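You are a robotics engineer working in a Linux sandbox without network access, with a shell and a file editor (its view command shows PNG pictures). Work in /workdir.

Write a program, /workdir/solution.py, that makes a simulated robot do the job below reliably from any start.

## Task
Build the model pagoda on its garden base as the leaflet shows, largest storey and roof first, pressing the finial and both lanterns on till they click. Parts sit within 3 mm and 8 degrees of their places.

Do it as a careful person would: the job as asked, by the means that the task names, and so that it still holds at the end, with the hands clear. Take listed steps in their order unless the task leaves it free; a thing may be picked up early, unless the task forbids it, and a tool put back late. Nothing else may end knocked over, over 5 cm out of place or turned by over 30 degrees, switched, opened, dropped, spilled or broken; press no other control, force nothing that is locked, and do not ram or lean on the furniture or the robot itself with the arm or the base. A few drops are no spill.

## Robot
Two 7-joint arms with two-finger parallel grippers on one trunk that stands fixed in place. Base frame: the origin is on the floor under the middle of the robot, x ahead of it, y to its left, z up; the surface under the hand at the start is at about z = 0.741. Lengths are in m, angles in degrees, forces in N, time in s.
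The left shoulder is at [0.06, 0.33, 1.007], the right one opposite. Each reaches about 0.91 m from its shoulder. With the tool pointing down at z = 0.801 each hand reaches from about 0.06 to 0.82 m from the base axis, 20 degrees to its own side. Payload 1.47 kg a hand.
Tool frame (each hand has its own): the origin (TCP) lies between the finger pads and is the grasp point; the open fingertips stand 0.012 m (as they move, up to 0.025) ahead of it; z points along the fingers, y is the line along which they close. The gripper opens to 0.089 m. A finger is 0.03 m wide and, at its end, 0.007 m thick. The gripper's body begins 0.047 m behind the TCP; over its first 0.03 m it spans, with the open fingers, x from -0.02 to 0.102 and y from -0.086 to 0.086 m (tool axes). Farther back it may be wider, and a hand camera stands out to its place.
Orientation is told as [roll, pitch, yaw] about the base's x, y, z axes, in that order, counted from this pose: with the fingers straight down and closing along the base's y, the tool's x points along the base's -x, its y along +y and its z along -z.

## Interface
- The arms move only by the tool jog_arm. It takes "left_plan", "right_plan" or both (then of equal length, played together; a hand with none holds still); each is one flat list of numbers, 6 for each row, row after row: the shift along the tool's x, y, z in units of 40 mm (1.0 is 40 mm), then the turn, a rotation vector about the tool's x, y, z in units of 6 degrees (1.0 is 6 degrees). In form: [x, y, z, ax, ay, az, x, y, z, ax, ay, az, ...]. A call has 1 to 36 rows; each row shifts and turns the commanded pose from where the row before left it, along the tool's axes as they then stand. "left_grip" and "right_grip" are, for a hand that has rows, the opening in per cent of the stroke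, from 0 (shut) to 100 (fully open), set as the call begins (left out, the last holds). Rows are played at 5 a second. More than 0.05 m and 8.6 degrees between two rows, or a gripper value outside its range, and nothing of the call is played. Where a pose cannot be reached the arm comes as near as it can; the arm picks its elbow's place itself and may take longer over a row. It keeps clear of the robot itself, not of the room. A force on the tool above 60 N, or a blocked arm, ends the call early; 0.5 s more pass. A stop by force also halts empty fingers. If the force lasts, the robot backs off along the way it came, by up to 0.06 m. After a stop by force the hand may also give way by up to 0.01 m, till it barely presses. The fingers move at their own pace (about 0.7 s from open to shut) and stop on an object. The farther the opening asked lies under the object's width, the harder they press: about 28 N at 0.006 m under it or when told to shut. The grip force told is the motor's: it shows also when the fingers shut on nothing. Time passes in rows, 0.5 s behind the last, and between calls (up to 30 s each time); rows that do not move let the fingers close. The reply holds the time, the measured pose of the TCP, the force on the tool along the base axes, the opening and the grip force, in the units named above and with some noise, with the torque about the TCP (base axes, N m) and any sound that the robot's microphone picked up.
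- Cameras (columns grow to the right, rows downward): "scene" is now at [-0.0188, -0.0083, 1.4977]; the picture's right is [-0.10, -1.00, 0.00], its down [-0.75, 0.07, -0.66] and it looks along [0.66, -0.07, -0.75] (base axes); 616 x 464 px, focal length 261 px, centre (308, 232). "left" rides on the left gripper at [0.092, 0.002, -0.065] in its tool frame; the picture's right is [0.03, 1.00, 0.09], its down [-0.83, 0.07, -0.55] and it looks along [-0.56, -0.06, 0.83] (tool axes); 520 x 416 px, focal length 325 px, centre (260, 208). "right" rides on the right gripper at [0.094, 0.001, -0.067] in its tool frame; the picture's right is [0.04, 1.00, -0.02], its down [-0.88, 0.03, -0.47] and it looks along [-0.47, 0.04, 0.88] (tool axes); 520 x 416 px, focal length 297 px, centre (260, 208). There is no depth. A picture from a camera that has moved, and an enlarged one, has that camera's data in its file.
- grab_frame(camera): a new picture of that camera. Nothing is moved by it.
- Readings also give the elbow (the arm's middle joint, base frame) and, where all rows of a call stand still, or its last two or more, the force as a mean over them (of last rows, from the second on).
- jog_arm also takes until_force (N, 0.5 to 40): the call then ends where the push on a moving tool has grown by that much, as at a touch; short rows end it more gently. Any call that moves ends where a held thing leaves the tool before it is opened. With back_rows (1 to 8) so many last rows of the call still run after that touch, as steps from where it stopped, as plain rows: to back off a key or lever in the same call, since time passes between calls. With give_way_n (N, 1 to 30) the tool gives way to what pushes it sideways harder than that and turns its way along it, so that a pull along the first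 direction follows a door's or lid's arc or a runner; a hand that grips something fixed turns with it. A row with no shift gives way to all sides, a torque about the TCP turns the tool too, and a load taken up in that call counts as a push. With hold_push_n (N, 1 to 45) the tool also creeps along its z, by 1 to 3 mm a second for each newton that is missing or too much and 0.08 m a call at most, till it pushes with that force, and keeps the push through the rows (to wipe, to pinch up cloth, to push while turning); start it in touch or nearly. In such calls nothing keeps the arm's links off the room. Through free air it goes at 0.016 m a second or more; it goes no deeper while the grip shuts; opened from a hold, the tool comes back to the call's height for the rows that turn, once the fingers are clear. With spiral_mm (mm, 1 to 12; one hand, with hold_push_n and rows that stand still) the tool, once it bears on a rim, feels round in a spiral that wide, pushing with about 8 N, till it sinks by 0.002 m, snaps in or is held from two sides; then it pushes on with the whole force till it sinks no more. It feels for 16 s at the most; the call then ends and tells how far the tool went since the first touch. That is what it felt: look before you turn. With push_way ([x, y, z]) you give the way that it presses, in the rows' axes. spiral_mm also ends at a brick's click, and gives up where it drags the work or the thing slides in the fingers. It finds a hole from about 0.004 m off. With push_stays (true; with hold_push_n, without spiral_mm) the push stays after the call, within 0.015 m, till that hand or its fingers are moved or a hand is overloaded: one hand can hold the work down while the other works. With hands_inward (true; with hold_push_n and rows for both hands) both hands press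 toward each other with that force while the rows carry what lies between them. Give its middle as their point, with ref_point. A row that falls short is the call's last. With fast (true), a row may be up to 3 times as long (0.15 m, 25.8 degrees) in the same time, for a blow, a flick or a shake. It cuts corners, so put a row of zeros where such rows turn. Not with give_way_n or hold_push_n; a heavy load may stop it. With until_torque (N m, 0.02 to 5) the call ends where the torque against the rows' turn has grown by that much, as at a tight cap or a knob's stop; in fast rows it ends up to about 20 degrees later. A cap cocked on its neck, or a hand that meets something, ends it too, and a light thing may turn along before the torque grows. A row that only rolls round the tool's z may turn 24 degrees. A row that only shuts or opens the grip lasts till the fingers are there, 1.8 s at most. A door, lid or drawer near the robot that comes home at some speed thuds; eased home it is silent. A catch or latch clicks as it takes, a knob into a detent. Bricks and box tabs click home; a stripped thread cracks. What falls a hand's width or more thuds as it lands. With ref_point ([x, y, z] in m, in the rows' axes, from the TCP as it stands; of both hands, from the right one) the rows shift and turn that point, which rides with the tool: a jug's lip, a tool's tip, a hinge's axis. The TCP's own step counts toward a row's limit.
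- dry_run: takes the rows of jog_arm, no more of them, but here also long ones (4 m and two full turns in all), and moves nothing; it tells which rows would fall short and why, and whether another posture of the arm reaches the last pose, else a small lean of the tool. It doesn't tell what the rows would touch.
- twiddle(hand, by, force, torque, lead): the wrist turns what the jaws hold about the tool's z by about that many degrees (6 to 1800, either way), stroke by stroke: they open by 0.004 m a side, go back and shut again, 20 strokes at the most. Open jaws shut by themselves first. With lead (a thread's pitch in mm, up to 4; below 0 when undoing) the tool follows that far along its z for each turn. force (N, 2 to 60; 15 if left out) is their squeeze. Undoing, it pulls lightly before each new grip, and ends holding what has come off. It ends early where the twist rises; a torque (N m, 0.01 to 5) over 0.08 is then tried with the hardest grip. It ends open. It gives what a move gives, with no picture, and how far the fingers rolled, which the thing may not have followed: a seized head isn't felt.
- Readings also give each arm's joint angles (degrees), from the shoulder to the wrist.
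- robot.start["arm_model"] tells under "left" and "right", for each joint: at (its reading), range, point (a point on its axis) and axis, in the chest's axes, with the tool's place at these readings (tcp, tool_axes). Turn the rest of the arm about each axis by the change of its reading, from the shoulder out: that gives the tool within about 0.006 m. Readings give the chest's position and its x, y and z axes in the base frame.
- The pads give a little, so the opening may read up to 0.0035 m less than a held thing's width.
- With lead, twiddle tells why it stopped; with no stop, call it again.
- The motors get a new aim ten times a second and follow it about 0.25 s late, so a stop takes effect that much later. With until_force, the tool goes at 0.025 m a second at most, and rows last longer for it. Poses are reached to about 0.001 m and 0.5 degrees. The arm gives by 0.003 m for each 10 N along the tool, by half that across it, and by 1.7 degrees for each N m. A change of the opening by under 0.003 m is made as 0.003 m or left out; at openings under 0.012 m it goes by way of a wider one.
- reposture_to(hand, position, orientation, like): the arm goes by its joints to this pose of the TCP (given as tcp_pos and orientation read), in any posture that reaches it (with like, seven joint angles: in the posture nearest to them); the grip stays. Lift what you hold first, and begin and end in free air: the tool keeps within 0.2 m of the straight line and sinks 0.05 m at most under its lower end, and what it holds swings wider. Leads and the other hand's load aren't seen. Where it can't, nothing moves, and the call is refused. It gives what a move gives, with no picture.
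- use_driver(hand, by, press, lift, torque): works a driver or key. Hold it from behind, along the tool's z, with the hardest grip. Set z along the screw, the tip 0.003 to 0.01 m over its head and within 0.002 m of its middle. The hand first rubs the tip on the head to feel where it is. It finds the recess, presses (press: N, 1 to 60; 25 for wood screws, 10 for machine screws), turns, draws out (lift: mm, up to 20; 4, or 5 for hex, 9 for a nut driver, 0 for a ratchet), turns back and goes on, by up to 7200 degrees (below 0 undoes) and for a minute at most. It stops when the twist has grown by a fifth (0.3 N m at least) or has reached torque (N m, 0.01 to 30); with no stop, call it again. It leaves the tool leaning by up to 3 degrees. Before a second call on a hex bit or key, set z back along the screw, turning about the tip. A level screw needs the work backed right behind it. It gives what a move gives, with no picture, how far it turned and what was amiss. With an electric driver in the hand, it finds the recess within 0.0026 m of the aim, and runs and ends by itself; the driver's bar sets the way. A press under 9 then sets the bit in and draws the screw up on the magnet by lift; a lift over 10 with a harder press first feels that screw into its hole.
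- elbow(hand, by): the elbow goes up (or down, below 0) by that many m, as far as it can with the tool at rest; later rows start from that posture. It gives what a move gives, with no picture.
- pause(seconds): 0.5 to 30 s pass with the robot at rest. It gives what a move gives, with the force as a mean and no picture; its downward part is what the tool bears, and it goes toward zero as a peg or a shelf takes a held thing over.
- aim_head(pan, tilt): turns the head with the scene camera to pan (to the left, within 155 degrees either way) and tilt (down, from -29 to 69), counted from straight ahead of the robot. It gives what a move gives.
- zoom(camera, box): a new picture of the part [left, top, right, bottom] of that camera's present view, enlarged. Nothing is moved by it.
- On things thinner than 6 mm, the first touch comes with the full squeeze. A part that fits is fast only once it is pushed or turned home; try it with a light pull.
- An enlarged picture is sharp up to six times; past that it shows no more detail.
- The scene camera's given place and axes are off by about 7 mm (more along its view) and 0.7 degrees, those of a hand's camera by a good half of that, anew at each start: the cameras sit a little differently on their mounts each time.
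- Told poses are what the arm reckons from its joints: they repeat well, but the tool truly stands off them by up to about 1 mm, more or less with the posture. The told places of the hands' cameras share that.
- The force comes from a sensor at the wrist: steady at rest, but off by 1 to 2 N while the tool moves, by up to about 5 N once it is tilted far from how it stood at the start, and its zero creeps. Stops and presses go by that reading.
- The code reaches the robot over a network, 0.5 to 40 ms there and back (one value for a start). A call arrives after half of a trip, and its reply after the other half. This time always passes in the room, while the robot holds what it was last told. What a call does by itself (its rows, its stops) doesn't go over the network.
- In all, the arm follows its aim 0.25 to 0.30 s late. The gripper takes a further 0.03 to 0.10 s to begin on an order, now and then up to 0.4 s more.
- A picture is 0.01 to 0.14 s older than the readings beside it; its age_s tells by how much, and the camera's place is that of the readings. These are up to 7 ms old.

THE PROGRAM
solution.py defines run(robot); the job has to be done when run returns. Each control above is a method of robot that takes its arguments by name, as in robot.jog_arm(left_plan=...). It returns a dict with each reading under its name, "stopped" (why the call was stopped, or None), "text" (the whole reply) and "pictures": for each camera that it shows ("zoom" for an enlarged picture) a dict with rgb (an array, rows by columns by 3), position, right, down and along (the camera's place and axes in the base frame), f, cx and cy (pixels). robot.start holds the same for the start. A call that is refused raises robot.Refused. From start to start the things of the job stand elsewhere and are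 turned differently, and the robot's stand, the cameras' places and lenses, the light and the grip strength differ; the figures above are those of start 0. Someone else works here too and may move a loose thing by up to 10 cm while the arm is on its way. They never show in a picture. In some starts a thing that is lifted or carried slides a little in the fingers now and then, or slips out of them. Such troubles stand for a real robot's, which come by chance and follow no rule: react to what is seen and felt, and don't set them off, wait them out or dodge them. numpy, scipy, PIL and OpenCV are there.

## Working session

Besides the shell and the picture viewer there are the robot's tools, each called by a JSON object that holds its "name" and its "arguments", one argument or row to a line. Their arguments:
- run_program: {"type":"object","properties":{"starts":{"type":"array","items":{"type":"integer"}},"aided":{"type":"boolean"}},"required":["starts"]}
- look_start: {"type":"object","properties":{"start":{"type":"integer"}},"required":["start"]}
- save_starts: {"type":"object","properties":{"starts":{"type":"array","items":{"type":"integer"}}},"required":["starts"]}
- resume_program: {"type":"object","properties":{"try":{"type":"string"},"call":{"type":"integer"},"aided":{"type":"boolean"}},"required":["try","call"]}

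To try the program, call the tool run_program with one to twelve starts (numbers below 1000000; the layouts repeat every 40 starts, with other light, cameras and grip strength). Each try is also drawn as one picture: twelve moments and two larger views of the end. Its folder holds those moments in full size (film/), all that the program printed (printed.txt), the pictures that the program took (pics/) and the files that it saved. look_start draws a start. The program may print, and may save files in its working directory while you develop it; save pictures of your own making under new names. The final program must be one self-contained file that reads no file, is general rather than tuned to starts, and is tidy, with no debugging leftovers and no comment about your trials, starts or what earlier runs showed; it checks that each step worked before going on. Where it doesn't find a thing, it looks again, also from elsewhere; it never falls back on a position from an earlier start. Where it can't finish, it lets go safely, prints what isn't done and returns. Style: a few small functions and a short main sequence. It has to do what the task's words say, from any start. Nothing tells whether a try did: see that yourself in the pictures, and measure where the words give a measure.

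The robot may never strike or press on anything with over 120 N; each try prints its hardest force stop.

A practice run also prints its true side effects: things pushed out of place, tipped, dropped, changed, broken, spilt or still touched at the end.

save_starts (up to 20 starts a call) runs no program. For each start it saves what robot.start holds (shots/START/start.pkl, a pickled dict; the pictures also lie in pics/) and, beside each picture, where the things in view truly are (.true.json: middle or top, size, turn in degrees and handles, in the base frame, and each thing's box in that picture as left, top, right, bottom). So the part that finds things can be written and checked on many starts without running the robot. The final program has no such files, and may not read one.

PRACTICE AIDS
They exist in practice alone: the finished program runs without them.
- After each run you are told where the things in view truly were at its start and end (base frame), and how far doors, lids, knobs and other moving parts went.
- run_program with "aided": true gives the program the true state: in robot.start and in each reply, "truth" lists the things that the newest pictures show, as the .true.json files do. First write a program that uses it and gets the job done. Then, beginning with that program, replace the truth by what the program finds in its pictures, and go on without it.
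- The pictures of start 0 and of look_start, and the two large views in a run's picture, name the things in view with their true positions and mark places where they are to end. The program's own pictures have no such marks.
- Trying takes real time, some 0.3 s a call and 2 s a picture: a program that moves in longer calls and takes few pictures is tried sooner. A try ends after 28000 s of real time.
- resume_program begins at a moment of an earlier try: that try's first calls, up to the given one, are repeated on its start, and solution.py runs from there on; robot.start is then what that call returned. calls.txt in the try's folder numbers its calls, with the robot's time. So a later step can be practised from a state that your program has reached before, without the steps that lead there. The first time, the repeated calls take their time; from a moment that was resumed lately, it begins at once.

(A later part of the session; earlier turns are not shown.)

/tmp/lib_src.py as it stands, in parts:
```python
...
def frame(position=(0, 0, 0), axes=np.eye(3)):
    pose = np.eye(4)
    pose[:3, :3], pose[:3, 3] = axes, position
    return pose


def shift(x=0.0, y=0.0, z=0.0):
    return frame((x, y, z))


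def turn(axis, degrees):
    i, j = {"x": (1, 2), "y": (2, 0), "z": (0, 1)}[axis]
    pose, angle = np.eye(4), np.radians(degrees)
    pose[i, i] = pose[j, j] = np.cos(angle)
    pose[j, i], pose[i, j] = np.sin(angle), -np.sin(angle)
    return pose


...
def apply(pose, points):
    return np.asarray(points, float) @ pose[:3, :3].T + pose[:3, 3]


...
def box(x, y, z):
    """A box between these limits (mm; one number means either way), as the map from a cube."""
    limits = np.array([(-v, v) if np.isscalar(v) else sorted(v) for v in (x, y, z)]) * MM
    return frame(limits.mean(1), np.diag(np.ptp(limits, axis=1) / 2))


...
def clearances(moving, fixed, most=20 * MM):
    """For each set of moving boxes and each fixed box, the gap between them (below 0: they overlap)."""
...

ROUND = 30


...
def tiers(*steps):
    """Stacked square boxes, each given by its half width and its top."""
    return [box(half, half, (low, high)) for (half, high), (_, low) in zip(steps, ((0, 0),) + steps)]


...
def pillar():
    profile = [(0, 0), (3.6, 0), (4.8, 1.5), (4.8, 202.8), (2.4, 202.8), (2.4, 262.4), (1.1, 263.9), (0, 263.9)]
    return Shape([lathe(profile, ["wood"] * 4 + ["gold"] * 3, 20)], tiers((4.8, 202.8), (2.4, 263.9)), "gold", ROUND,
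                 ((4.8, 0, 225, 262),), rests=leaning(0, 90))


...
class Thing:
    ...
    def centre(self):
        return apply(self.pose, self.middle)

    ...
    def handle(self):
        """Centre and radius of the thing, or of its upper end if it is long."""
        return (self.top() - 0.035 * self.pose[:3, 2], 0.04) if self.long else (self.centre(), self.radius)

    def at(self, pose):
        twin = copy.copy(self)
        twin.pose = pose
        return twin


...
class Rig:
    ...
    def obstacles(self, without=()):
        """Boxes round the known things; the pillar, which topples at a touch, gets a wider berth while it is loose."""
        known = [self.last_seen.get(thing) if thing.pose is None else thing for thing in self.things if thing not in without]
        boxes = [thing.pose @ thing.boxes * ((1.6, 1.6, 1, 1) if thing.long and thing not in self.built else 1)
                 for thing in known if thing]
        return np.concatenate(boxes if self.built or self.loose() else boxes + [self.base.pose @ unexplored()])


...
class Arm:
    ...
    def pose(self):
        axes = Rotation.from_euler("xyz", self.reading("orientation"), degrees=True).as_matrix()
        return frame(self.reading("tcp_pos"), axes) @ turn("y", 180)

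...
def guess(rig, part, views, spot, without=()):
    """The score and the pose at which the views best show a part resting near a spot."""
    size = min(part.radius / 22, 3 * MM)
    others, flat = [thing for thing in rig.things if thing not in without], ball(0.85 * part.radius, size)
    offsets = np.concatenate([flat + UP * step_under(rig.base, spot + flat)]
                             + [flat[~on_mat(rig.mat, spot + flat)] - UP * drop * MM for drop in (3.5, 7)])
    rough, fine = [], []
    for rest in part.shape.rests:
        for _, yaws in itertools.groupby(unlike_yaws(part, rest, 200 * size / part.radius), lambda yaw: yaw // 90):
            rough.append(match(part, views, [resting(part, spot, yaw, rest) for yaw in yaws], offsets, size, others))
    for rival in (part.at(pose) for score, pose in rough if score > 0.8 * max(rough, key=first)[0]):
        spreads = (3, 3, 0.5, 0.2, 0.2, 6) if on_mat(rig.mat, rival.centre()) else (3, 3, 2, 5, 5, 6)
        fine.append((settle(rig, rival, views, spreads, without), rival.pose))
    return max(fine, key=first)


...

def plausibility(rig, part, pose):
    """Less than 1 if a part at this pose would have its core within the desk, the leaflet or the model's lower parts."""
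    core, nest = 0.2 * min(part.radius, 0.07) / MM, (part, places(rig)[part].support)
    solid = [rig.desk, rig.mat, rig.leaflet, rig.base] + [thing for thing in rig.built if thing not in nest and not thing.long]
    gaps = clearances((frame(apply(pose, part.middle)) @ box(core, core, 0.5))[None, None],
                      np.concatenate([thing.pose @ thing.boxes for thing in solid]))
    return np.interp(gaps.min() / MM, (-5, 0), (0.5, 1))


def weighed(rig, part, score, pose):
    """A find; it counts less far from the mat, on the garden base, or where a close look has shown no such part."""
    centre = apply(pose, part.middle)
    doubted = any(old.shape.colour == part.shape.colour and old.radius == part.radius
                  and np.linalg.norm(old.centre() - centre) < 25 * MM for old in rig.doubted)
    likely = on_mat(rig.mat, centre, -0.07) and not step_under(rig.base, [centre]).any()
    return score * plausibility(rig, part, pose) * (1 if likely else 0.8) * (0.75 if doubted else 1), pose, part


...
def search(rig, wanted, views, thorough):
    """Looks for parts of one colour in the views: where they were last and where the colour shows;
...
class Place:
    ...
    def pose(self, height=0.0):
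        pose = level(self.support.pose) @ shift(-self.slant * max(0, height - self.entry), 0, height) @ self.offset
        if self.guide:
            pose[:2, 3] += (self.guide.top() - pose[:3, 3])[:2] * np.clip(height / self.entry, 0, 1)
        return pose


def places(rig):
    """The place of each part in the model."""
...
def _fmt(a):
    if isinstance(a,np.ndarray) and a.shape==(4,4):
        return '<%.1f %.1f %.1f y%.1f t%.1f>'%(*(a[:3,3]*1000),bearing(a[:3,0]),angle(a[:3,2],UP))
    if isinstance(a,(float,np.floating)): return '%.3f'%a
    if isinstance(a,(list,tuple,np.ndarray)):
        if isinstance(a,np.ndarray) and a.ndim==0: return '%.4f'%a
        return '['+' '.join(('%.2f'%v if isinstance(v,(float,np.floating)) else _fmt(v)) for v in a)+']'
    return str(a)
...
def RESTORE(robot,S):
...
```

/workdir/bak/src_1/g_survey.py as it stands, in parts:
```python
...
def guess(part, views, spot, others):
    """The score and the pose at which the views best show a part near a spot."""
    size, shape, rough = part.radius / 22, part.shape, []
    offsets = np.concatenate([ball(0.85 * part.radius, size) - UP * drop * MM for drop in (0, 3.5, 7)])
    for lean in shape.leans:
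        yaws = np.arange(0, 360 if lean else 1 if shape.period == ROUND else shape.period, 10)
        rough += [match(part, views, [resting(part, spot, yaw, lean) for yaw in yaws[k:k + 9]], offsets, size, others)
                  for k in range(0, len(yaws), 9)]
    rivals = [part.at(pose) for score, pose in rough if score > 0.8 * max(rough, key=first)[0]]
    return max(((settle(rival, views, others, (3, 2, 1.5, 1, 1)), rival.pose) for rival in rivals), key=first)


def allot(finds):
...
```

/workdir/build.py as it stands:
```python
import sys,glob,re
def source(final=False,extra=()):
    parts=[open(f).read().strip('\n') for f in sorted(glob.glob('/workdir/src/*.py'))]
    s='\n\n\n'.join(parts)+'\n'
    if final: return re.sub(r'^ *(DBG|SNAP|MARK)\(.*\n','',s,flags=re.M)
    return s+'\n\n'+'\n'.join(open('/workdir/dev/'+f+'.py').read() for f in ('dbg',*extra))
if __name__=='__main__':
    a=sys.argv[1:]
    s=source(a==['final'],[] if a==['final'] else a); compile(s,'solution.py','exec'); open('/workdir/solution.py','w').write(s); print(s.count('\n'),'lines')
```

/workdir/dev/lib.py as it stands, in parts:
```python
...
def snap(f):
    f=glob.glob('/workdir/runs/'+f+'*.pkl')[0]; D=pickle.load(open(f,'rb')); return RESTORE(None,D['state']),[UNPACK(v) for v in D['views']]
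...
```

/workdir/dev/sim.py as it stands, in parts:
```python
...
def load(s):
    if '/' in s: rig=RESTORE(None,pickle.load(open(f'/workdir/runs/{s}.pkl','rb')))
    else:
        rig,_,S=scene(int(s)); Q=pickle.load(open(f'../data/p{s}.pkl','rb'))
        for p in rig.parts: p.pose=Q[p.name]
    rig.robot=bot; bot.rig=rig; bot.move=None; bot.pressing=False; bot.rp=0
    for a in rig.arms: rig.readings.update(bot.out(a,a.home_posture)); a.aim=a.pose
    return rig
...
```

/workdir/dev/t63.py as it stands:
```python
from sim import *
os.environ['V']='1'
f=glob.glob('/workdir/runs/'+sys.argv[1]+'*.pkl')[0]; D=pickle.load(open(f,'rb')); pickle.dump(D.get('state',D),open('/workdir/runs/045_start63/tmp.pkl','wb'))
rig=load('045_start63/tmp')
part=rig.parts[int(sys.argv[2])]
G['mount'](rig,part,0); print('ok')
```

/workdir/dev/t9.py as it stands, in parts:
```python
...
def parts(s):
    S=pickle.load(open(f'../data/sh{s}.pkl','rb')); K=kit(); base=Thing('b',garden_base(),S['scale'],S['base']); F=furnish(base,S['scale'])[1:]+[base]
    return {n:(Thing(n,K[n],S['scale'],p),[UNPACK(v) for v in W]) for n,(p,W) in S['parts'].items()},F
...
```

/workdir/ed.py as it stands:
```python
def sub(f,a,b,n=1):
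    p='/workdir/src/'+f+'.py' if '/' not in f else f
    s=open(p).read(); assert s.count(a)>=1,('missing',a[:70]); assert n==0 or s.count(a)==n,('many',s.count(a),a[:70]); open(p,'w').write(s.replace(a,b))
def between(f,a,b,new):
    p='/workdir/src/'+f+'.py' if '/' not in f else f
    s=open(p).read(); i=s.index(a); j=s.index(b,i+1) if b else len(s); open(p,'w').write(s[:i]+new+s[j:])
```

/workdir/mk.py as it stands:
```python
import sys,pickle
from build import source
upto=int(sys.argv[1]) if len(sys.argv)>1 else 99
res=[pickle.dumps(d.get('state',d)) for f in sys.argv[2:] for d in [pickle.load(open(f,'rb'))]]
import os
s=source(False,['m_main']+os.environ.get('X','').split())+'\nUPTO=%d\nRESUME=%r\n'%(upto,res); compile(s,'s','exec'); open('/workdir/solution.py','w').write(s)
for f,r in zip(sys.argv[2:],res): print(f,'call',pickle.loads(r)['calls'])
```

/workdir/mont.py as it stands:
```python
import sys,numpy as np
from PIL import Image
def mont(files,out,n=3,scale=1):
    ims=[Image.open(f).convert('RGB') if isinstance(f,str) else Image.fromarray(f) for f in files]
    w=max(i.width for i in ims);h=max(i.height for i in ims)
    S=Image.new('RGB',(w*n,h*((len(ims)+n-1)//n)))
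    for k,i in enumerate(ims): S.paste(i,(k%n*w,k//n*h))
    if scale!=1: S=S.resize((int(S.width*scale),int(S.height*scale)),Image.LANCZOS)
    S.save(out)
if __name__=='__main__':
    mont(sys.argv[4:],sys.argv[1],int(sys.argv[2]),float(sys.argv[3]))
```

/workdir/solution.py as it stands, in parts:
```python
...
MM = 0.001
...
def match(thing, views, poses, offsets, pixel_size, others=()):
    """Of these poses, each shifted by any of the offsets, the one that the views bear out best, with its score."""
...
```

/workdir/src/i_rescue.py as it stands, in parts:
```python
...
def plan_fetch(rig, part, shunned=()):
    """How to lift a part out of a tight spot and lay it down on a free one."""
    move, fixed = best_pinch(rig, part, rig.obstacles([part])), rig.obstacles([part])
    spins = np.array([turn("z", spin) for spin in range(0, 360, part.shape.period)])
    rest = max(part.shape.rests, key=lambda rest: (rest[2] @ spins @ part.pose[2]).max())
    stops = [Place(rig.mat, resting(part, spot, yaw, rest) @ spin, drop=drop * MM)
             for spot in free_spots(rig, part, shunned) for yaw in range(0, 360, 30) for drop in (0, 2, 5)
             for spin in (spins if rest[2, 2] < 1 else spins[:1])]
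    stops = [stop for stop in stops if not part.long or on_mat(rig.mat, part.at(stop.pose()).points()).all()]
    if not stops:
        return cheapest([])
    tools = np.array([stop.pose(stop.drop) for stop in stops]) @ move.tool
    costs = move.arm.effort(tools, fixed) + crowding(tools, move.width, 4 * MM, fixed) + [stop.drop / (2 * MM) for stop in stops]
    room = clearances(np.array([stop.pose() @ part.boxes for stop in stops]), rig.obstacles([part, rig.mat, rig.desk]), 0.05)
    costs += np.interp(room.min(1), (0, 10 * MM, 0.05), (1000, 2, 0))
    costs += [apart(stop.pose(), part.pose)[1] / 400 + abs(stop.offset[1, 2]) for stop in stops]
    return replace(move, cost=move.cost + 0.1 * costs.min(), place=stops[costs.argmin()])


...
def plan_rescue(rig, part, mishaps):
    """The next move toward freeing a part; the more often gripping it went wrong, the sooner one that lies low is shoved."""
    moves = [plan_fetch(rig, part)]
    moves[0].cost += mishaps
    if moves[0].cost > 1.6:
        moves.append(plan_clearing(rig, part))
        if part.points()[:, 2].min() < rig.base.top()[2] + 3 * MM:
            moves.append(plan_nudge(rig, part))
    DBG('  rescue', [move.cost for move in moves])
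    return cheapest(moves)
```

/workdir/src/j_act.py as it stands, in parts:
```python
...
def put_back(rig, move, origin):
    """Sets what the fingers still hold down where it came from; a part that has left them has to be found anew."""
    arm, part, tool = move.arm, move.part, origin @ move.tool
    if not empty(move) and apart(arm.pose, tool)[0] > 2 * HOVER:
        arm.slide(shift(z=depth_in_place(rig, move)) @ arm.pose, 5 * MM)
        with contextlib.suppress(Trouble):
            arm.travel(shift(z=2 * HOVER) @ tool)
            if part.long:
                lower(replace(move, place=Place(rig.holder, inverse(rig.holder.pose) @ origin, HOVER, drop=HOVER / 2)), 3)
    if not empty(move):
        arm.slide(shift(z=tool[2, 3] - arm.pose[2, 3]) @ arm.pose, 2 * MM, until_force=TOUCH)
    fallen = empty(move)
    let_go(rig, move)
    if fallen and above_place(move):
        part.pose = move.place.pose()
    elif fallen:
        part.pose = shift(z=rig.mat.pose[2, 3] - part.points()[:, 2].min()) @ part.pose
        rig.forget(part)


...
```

```bash
cd /workdir && cat > /tmp/e1.py <<'E'
from ed import *
between('i_rescue','    room = clearances(np.array([stop.pose()','    costs += [apart','''    if part.long:
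        room = clearances(np.array([stop.pose() @ part.boxes for stop in stops]), rig.obstacles([part, rig.mat, rig.desk]), 0.1)
        costs += np.interp(room.min(1), (0, 10 * MM, 0.1), (1000, 10, 0))
''')
sub('i_rescue','if moves[0].cost > 1.6:','if moves[0].cost > 1.6 and not part.long:')
E
PYTHONPATH=. python3 /tmp/e1.py; cd dev; python3 t63.py 045_start63/state_end 13 | grep -v "hover\|down\|gripped" | cut -c1-200;  python3 t63.py 045_start74/s069 9 | grep -v "hover\|down\|gripped" | cut -c1-200
```

```text
   inspect pillar 0.500 <783.5 -220.7 763.6 y-71.8 t90.1>
     plan pillar inf [inf inf] [0.50 0.56]
     trial 1.648 room 3.961 9.584
     rescue [2.65]
  pillar r c2.6 w10 h-71 t-0>h127 t-1 (mat)
   move pillar right 2.647 tool <-23.6 0.9 140.3 y-55.9 t89.7> to <543.2 378.8 762.1 y36.4 t90.0>
     sidestep [24.00 -41.57 0.00]
   ROW FALLS SHORT right [16. 71. -0. 32.  0. 80. 87.]
     tight route 0.750
   inspect pillar 0.500 <543.2 378.8 762.1 y-53.6 t90.0>
     plan pillar 3.277 [3.24 inf] [0.50 0.56]
   move pillar left 3.277 tool <-21.6 0.0 242.0 y0.0 t90.0> to <688.1 39.4 770.8 y-23.6 t0.0>
     lower False [-0.00 -0.00] 1.988 [-1.30 0.30 -0.30]
okTraceback (most recent call last):
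  File "/workdir/dev/t63.py", line 6, in <module>
    G['mount'](rig,part,0); print('ok')
    ~~~~~~~~~~^^^^^^^^^^^^
  File "/tmp/lib_src.py", line 2282, in mount
    locate(rig, part)
    ~~~~~~^^^^^^^^^^^
  File "/tmp/lib_src.py", line 2240, in locate
    survey(rig, part)
    ~~~~~~^^^^^^^^^^^
  File "/tmp/lib_src.py", line 1381, in survey
    views += [view for arm in rig.arms for view in overview(arm, spots)]
                                                   ~~~~~~~~^^^^^^^^^^^^
  File "/tmp/lib_src.py", line 1371, in overview
    views.append(arm.camera.doubled())
                 ~~~~~~~~~~~~~~~~~~^^
  File "/tmp/lib_src.py", line 815, in doubled
    rows = [[self.enlarged(whole, half * (u, v), half) for u in (0, 1)] for v in (0, 1)]
             ~~~~~~~~~~~~~^^^^^^^^^^^^^^^^^^^^^^^^^^^^
  File "/tmp/lib_src.py", line 799, in enlarged
    picture = self.rig.call("zoom", camera=self.name, box=[left, top, right, bottom])["pictures"]["zoom"]
              ~~~~~~~~~~~~~^^^^^^^^^^^^^^^^^^^^^^^^^^^^^^^^^^^^^^^^^^^^^^^^^^^^^^^^^^
  File "/tmp/lib_src.py", line 753, in call
    reply = getattr(self.robot, control)(**arguments)
            ~~~~~~~^^^^^^^^^^^^^^^^^^^^^
AttributeError: 'Bot' object has no attribute 'zoom'
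```

```bash
cd /workdir/dev && cat > t2.py <<'E'
from lib import *
rig=RESTORE(None,pickle.load(open('/workdir/runs/045_start63/state_end.pkl','rb')))
part=rig.parts[13]
names=[t.name for t in rig.things for _ in range(len(t.boxes)) if (t.pose is not None or t in rig.last_seen) and t is not part]
fixed=rig.obstacles([part])
g=clearances(np.array([shift(z=z)@part.pose@part.boxes for z in np.linspace(0,.05,8)]),fixed)
for k in np.flatnonzero(g.min(0)<.01): print(names[k],np.round(g[:,k]*1000,1))
E
python3 t2.py;  python3 t63.py 045_start74/s071 9 | grep -v "hover\|down\|gripped" | cut -c1-200
```

```text
desk [ 7.9 15.  20.  20.  20.  20.  20.  20. ]
mat [ 0.9  8.  15.2 20.  20.  20.  20.  20. ]
garden base [-8.  -3.1  2.3  8.9 16.1 20.  20.  20. ]
garden base [ -7.9 -14.6  -7.5  -0.3   6.8  14.   20.   20. ]
garden base [ -7.9 -15.1 -11.3  -4.2   3.   10.1  17.2  20. ]
storey 1 [ 16.8   9.6   2.5  -4.7 -11.8 -13.2 -11.2  -4. ]
storey 1 [20.  20.  20.  20.  20.  13.6  6.4  3.2]
roof 1 [20.  20.  20.  20.  20.  13.2  6.1 -1.1]
roof 1 [20.  20.  20.  20.  20.  20.  14.1  6.9]
ringed spire [-3.6  3.5 10.7 17.8 20.  20.  20.  20. ]
ringed spire [-3.3 -3.3 -3.3 -3.3  0.1  7.2 14.4 20. ]
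ringed spire [18.9 11.8  4.6 -1.8 -1.8  1.   8.1 15.3]
ringed spire [20.  18.  10.9  3.8  0.3  0.3  6.  13.2]
   inspect storey 4 0.500 <674.4 52.8 780.8 y176.7 t89.8>
     plan storey 4 inf [inf inf] [0.66 1.43]
     trial 2.831 room 2.051 40.097
     trial 1.937 room 1.704 32.721
     trial inf room -10.314 [-33.58 18.00]
     trial inf room -2.081 [-35.69 18.00]
     rescue [2.92 inf inf]
  storey 4 l c2.9 w40 h-93 t-17>h-62 t70 (mat)
   move storey 4 left 2.916 tool <-16.5 21.0 18.8 y73.8 t108.1> to <545.8 444.6 766.9 y-84.2 t90.0>
     sidestep [-12.00 -20.78 0.00]
   inspect storey 4 0.500 <545.8 444.6 766.9 y-84.2 t90.0>
     plan storey 4 2.929 [1.63 inf] [0.66 1.43]
   move storey 4 left 2.929 tool <-0.0 11.6 41.3 y90.0 t150.0> to <686.3 116.9 894.9 y5.3 t0.0>
     lower False [-0.00 0.00] -0.000 [0.40 0.40 0.30]
ok
```

```bash
cd /workdir && cat > /tmp/e1.py <<'E'
from ed import *
sub('g_survey','''    for rival in (part.at(pose) for score, pose in rough if score > 0.8 * max(rough, key=first)[0]):
''','''    rivals = [part.at(pose) for score, pose in rough if score > 0.8 * max(rough, key=first)[0]]
    rivals += [part.at(rival.pose @ shift(z=SHAFT * part.mm) @ turn("x", 180)) for rival in rivals if part.long and rival.pose[2, 2] < 0.5]
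    for rival in rivals:
''')
sub('g_survey','frame(apply(pose, part.middle)) @ box(core','frame(part.at(pose).handle()[0]) @ box(core')
sub('g_survey','0.2 * min(part.radius, 0.07) / MM, (part','0.2 * part.at(pose).handle()[1] / MM, (part')
sub('b_shapes','ROUND = 30\n','ROUND = 30          # the period of a round part\nSHAFT = 202.8       # the pillar without its pin\n')
sub('b_shapes','(4.8, 202.8), (2.4, 202.8)','(4.8, SHAFT), (2.4, SHAFT)')
sub('b_shapes','tiers((4.8, 202.8)','tiers((4.8, SHAFT)')
between('g_survey','def plausibility','def weighed','''def plausibility(rig, part, pose):
    """Less than 1 if a part at this pose would have its core within the desk, the leaflet or the model's lower parts."""
    (focus, radius), nest = part.at(pose).handle(), (part, places(rig)[part].support)
    solid = [rig.desk, rig.mat, rig.leaflet, rig.base] + [thing for thing in rig.built if thing not in nest and not thing.long]
    core = frame(focus) @ box(0.2 * radius / MM, 0.2 * radius / MM, 0.5)
    gap = clearances(core[None, None], np.concatenate([thing.pose @ thing.boxes for thing in solid])).min()
    return np.interp(gap / MM, (-5, 0), (0.5, 1))


''')
E
PYTHONPATH=. python3 /tmp/e1.py; cd dev; cat > t3.py <<'E'
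from lib import *
from lib import _fmt
import lib
def again(run,snaps,ks,thorough):
    rig,V=snap(run+'/'+snaps[-1]); 
    for s in snaps[:-1]: V=snap(run+'/'+s)[1]+V
    W=[rig.parts[k] for k in ks]
    for p in W: p.pose=None
    t=time.time(); search(rig,W,V,thorough); print(run,[(p.name,None if p.pose is None else (np.round(p.centre()*1000),_fmt(p.pose))) for p in W],time.time()-t)
f=lambda r:[s.split('/')[-1][:4] for s in sorted(glob.glob(f'/workdir/runs/{r}/*survey*.pkl'))]
again('045_start63',f('045_start63')[-1:],[13],False)
again('045_start42',f('045_start42')[-1:],[13],False)
again('045_start55',f('045_start55')[-1:],[13],False)
again('045_start47',['s073','s074'],[12],True)
print(f('045_start61'))
E
python3 t3.py | cut -c1-160;  n=$(grep -n "forced drop" ../runs/045_start61/dbg.txt | cut -d: -f1); sed -n "$n,+16p" ../runs/045_start61/dbg.txt | cut -c1-150
```

```text
   2   seek [796.97 -256.26 757.43] [pillar <720.8 -28.2 762.0 y-96.4 t90.0>] [0.47]
045_start63 [('pillar', (array([ 762., -153.,  762.]), '<720.8 -28.2 762.0 y-96.4 t90.0>'))] 2.4316658973693848
   5   seek [636.03 -206.16 748.78] [pillar <717.2 -100.8 753.8 y-118.4 t90.0>] [0.55]
045_start42 [('pillar', (array([ 634., -208.,  754.]), '<717.2 -100.8 753.8 y-118.4 t90.0>'))] 2.6484429836273193
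   8   seek [348.98 -630.26 752.11] [pillar <376.3 -573.0 747.6 y-7.6 t87.6>] [0.18]
  12   seek [437.62 130.60 752.45] [pillar <486.7 158.8 761.3 y101.1 t95.7>] [0.09]
  15   seek [371.89 -433.59 752.20] [pillar <385.5 -394.6 756.8 y152.6 t89.8>] [0.17]
  18   seek [528.17 -284.67 752.37] [pillar <618.2 -382.9 757.2 y-56.1 t90.0>] [0.48]
045_start55 [('pillar', (array([ 529., -287.,  757.]), '<618.2 -382.9 757.2 y-56.1 t90.0>'))] 13.465254545211792
  21   seek [572.37 51.85 750.21] [roof 5 <580.5 34.4 769.1 y177.1 t179.9>] [0.13]
  24   seek [612.10 46.79 750.22] [roof 5 <580.5 37.5 768.3 y-97.9 t179.9>] [0.11]
  25   seek [782.22 511.11 750.37] [roof 5 <772.1 521.7 770.1 y91.7 t179.7>] [0.05]
  26   seek [587.26 558.20 750.34] [roof 5 <609.6 542.3 751.4 y0.2 t2.8>] [0.08]
  27   seek [762.74 544.70 750.37] [roof 5 <783.9 529.0 750.1 y-7.7 t7.4>] [0.05]
  27   seek [478.81 530.44 750.31] [roof 5 <455.8 537.2 766.9 y-3.4 t174.6>] [0.08]
  28   seek [706.14 565.10 750.36] [roof 5 <687.4 528.0 762.5 y90.5 t177.6>] [0.04]
  44   tumbled roof 5 0.534 <580.1 35.7 773.6 y74.2 t49.0>
045_start47 [('roof 5', (array([582.,  43., 780.]), '<580.1 35.7 773.6 y74.2 t49.0>'))] 25.69875741004944
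['s001', 's086', 's087', 's088', 's089', 's090', 's091', 's092', 's093', 's094', 's095', 's096', 's097', 's098', 's099', 's100', 's101', 's102', 's103']
2239 TROUBLE forced drop <646.1 -58.0 1047.7 y34.8 t0.1>
2240    !! 983 jog_arm [[heard thud]] None
2242 mishap dropped 5.100 <646.1 -58.0 1047.8 y34.8 t0.1>
2245 TROUBLE dropped
2267   seek [646.06 -57.99 742.71] [finial <653.1 -79.5 749.8 y-88.5 t92.0>] [0.05]
2267   seek [719.68 17.65 742.68] [finial <723.1 41.8 750.0 y79.2 t91.5>] [0.10]
2268   seek [398.37 511.28 743.01] [finial <409.5 502.9 748.5 y-172.3 t85.6>] [0.06]
2268   seek [462.00 -348.37 742.48] [finial <473.6 -344.0 744.3 y-173.4 t82.5>] [0.09]
2269   seek [595.25 -523.01 742.36] [finial <592.7 -525.1 748.4 y-29.6 t87.6>] [0.07]
2270   seek [649.83 527.89 743.00] [finial <672.8 530.3 748.8 y3.2 t90.8>] [0.10]
2270   seek [448.71 -168.86 742.59] [finial <452.5 -158.7 739.5 y0.4 t7.6>] [0.08]
2271   seek [429.08 96.41 742.75] [finial <431.8 74.1 746.3 y-106.4 t92.0>] [0.08]
2271 survey [finial] missing [finial]
2294   seek [646.06 -57.99 742.71] [finial <650.1 -79.4 749.6 y-102.7 t92.0>] [0.05]
2296   seek [398.37 511.28 743.01] [finial <409.5 502.9 748.5 y-172.3 t85.6>] [0.06]
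2299   seek [719.68 17.65 742.68] [finial <717.3 43.7 749.5 y-75.5 t88.7>] [0.09]
2302   seek [649.83 527.89 743.00] [finial <672.8 530.3 748.8 y3.2 t90.8>] [0.10]
```

```bash
cd /workdir && python3 - <<'E'
import glob,re,collections
R=collections.defaultdict(list)
for f in sorted(glob.glob('runs/0[2-4]*/dbg.txt')):
    m=re.findall(r'built (\d+)',open(f).read()[-300:])
    run,s=re.match(r'runs/(\d+)_start(\d+)',f).groups()
    if m and int(run)>=30 and int(run) not in (40,41,42,43,44): R[int(s)%40].append(run+':'+m[-1])
for k in range(40): print(k,*R[k],end=' | ')
E
python3 build.py final && python3 -c "
import ast;ast.parse(open('/workdir/solution.py').read())" && python3 mk.py && cp -r src bak/src_13 && df -h /workdir | tail -1; du -sh runs
```

```text
0 038:1 039:17 | 1 039:17 | 2 039:16 045:17 | 3 038:17 | 4 039:17 | 5 032:17 039:17 | 6 038:17 | 7 038:8 045:12 | 8 038:17 | 9 038:17 | 10 038:17 | 11 038:17 | 12 039:17 | 13 038:17 | 14 033:0 036:17 | 15 033:17 045:17 | 16 033:4 036:17 | 17 033:17 045:13 | 18 039:4 045:1 | 19 033:17 045:17 | 20 033:15 036:17 037:0 | 21 033:17 045:16 | 22 033:17 037:0 045:17 | 23 039:2 045:13 | 24 033:17 045:17 | 25 033:4 036:17 | 26 033:4 036:17 | 27 033:5 036:17 | 28 036:17 | 29 039:17 | 30 036:17 | 31 039:16 045:17 | 32 036:17 | 33 036:13 037:0 039:17 | 34 036:13 037:0 045:5 | 35 036:17 037:0 | 36 038:17 | 37 037:0 038:17 | 38 039:17 | 39 038:17 | 2297 lines
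/dev/vda        252G   18G   65G  22% /
15G	runs
```

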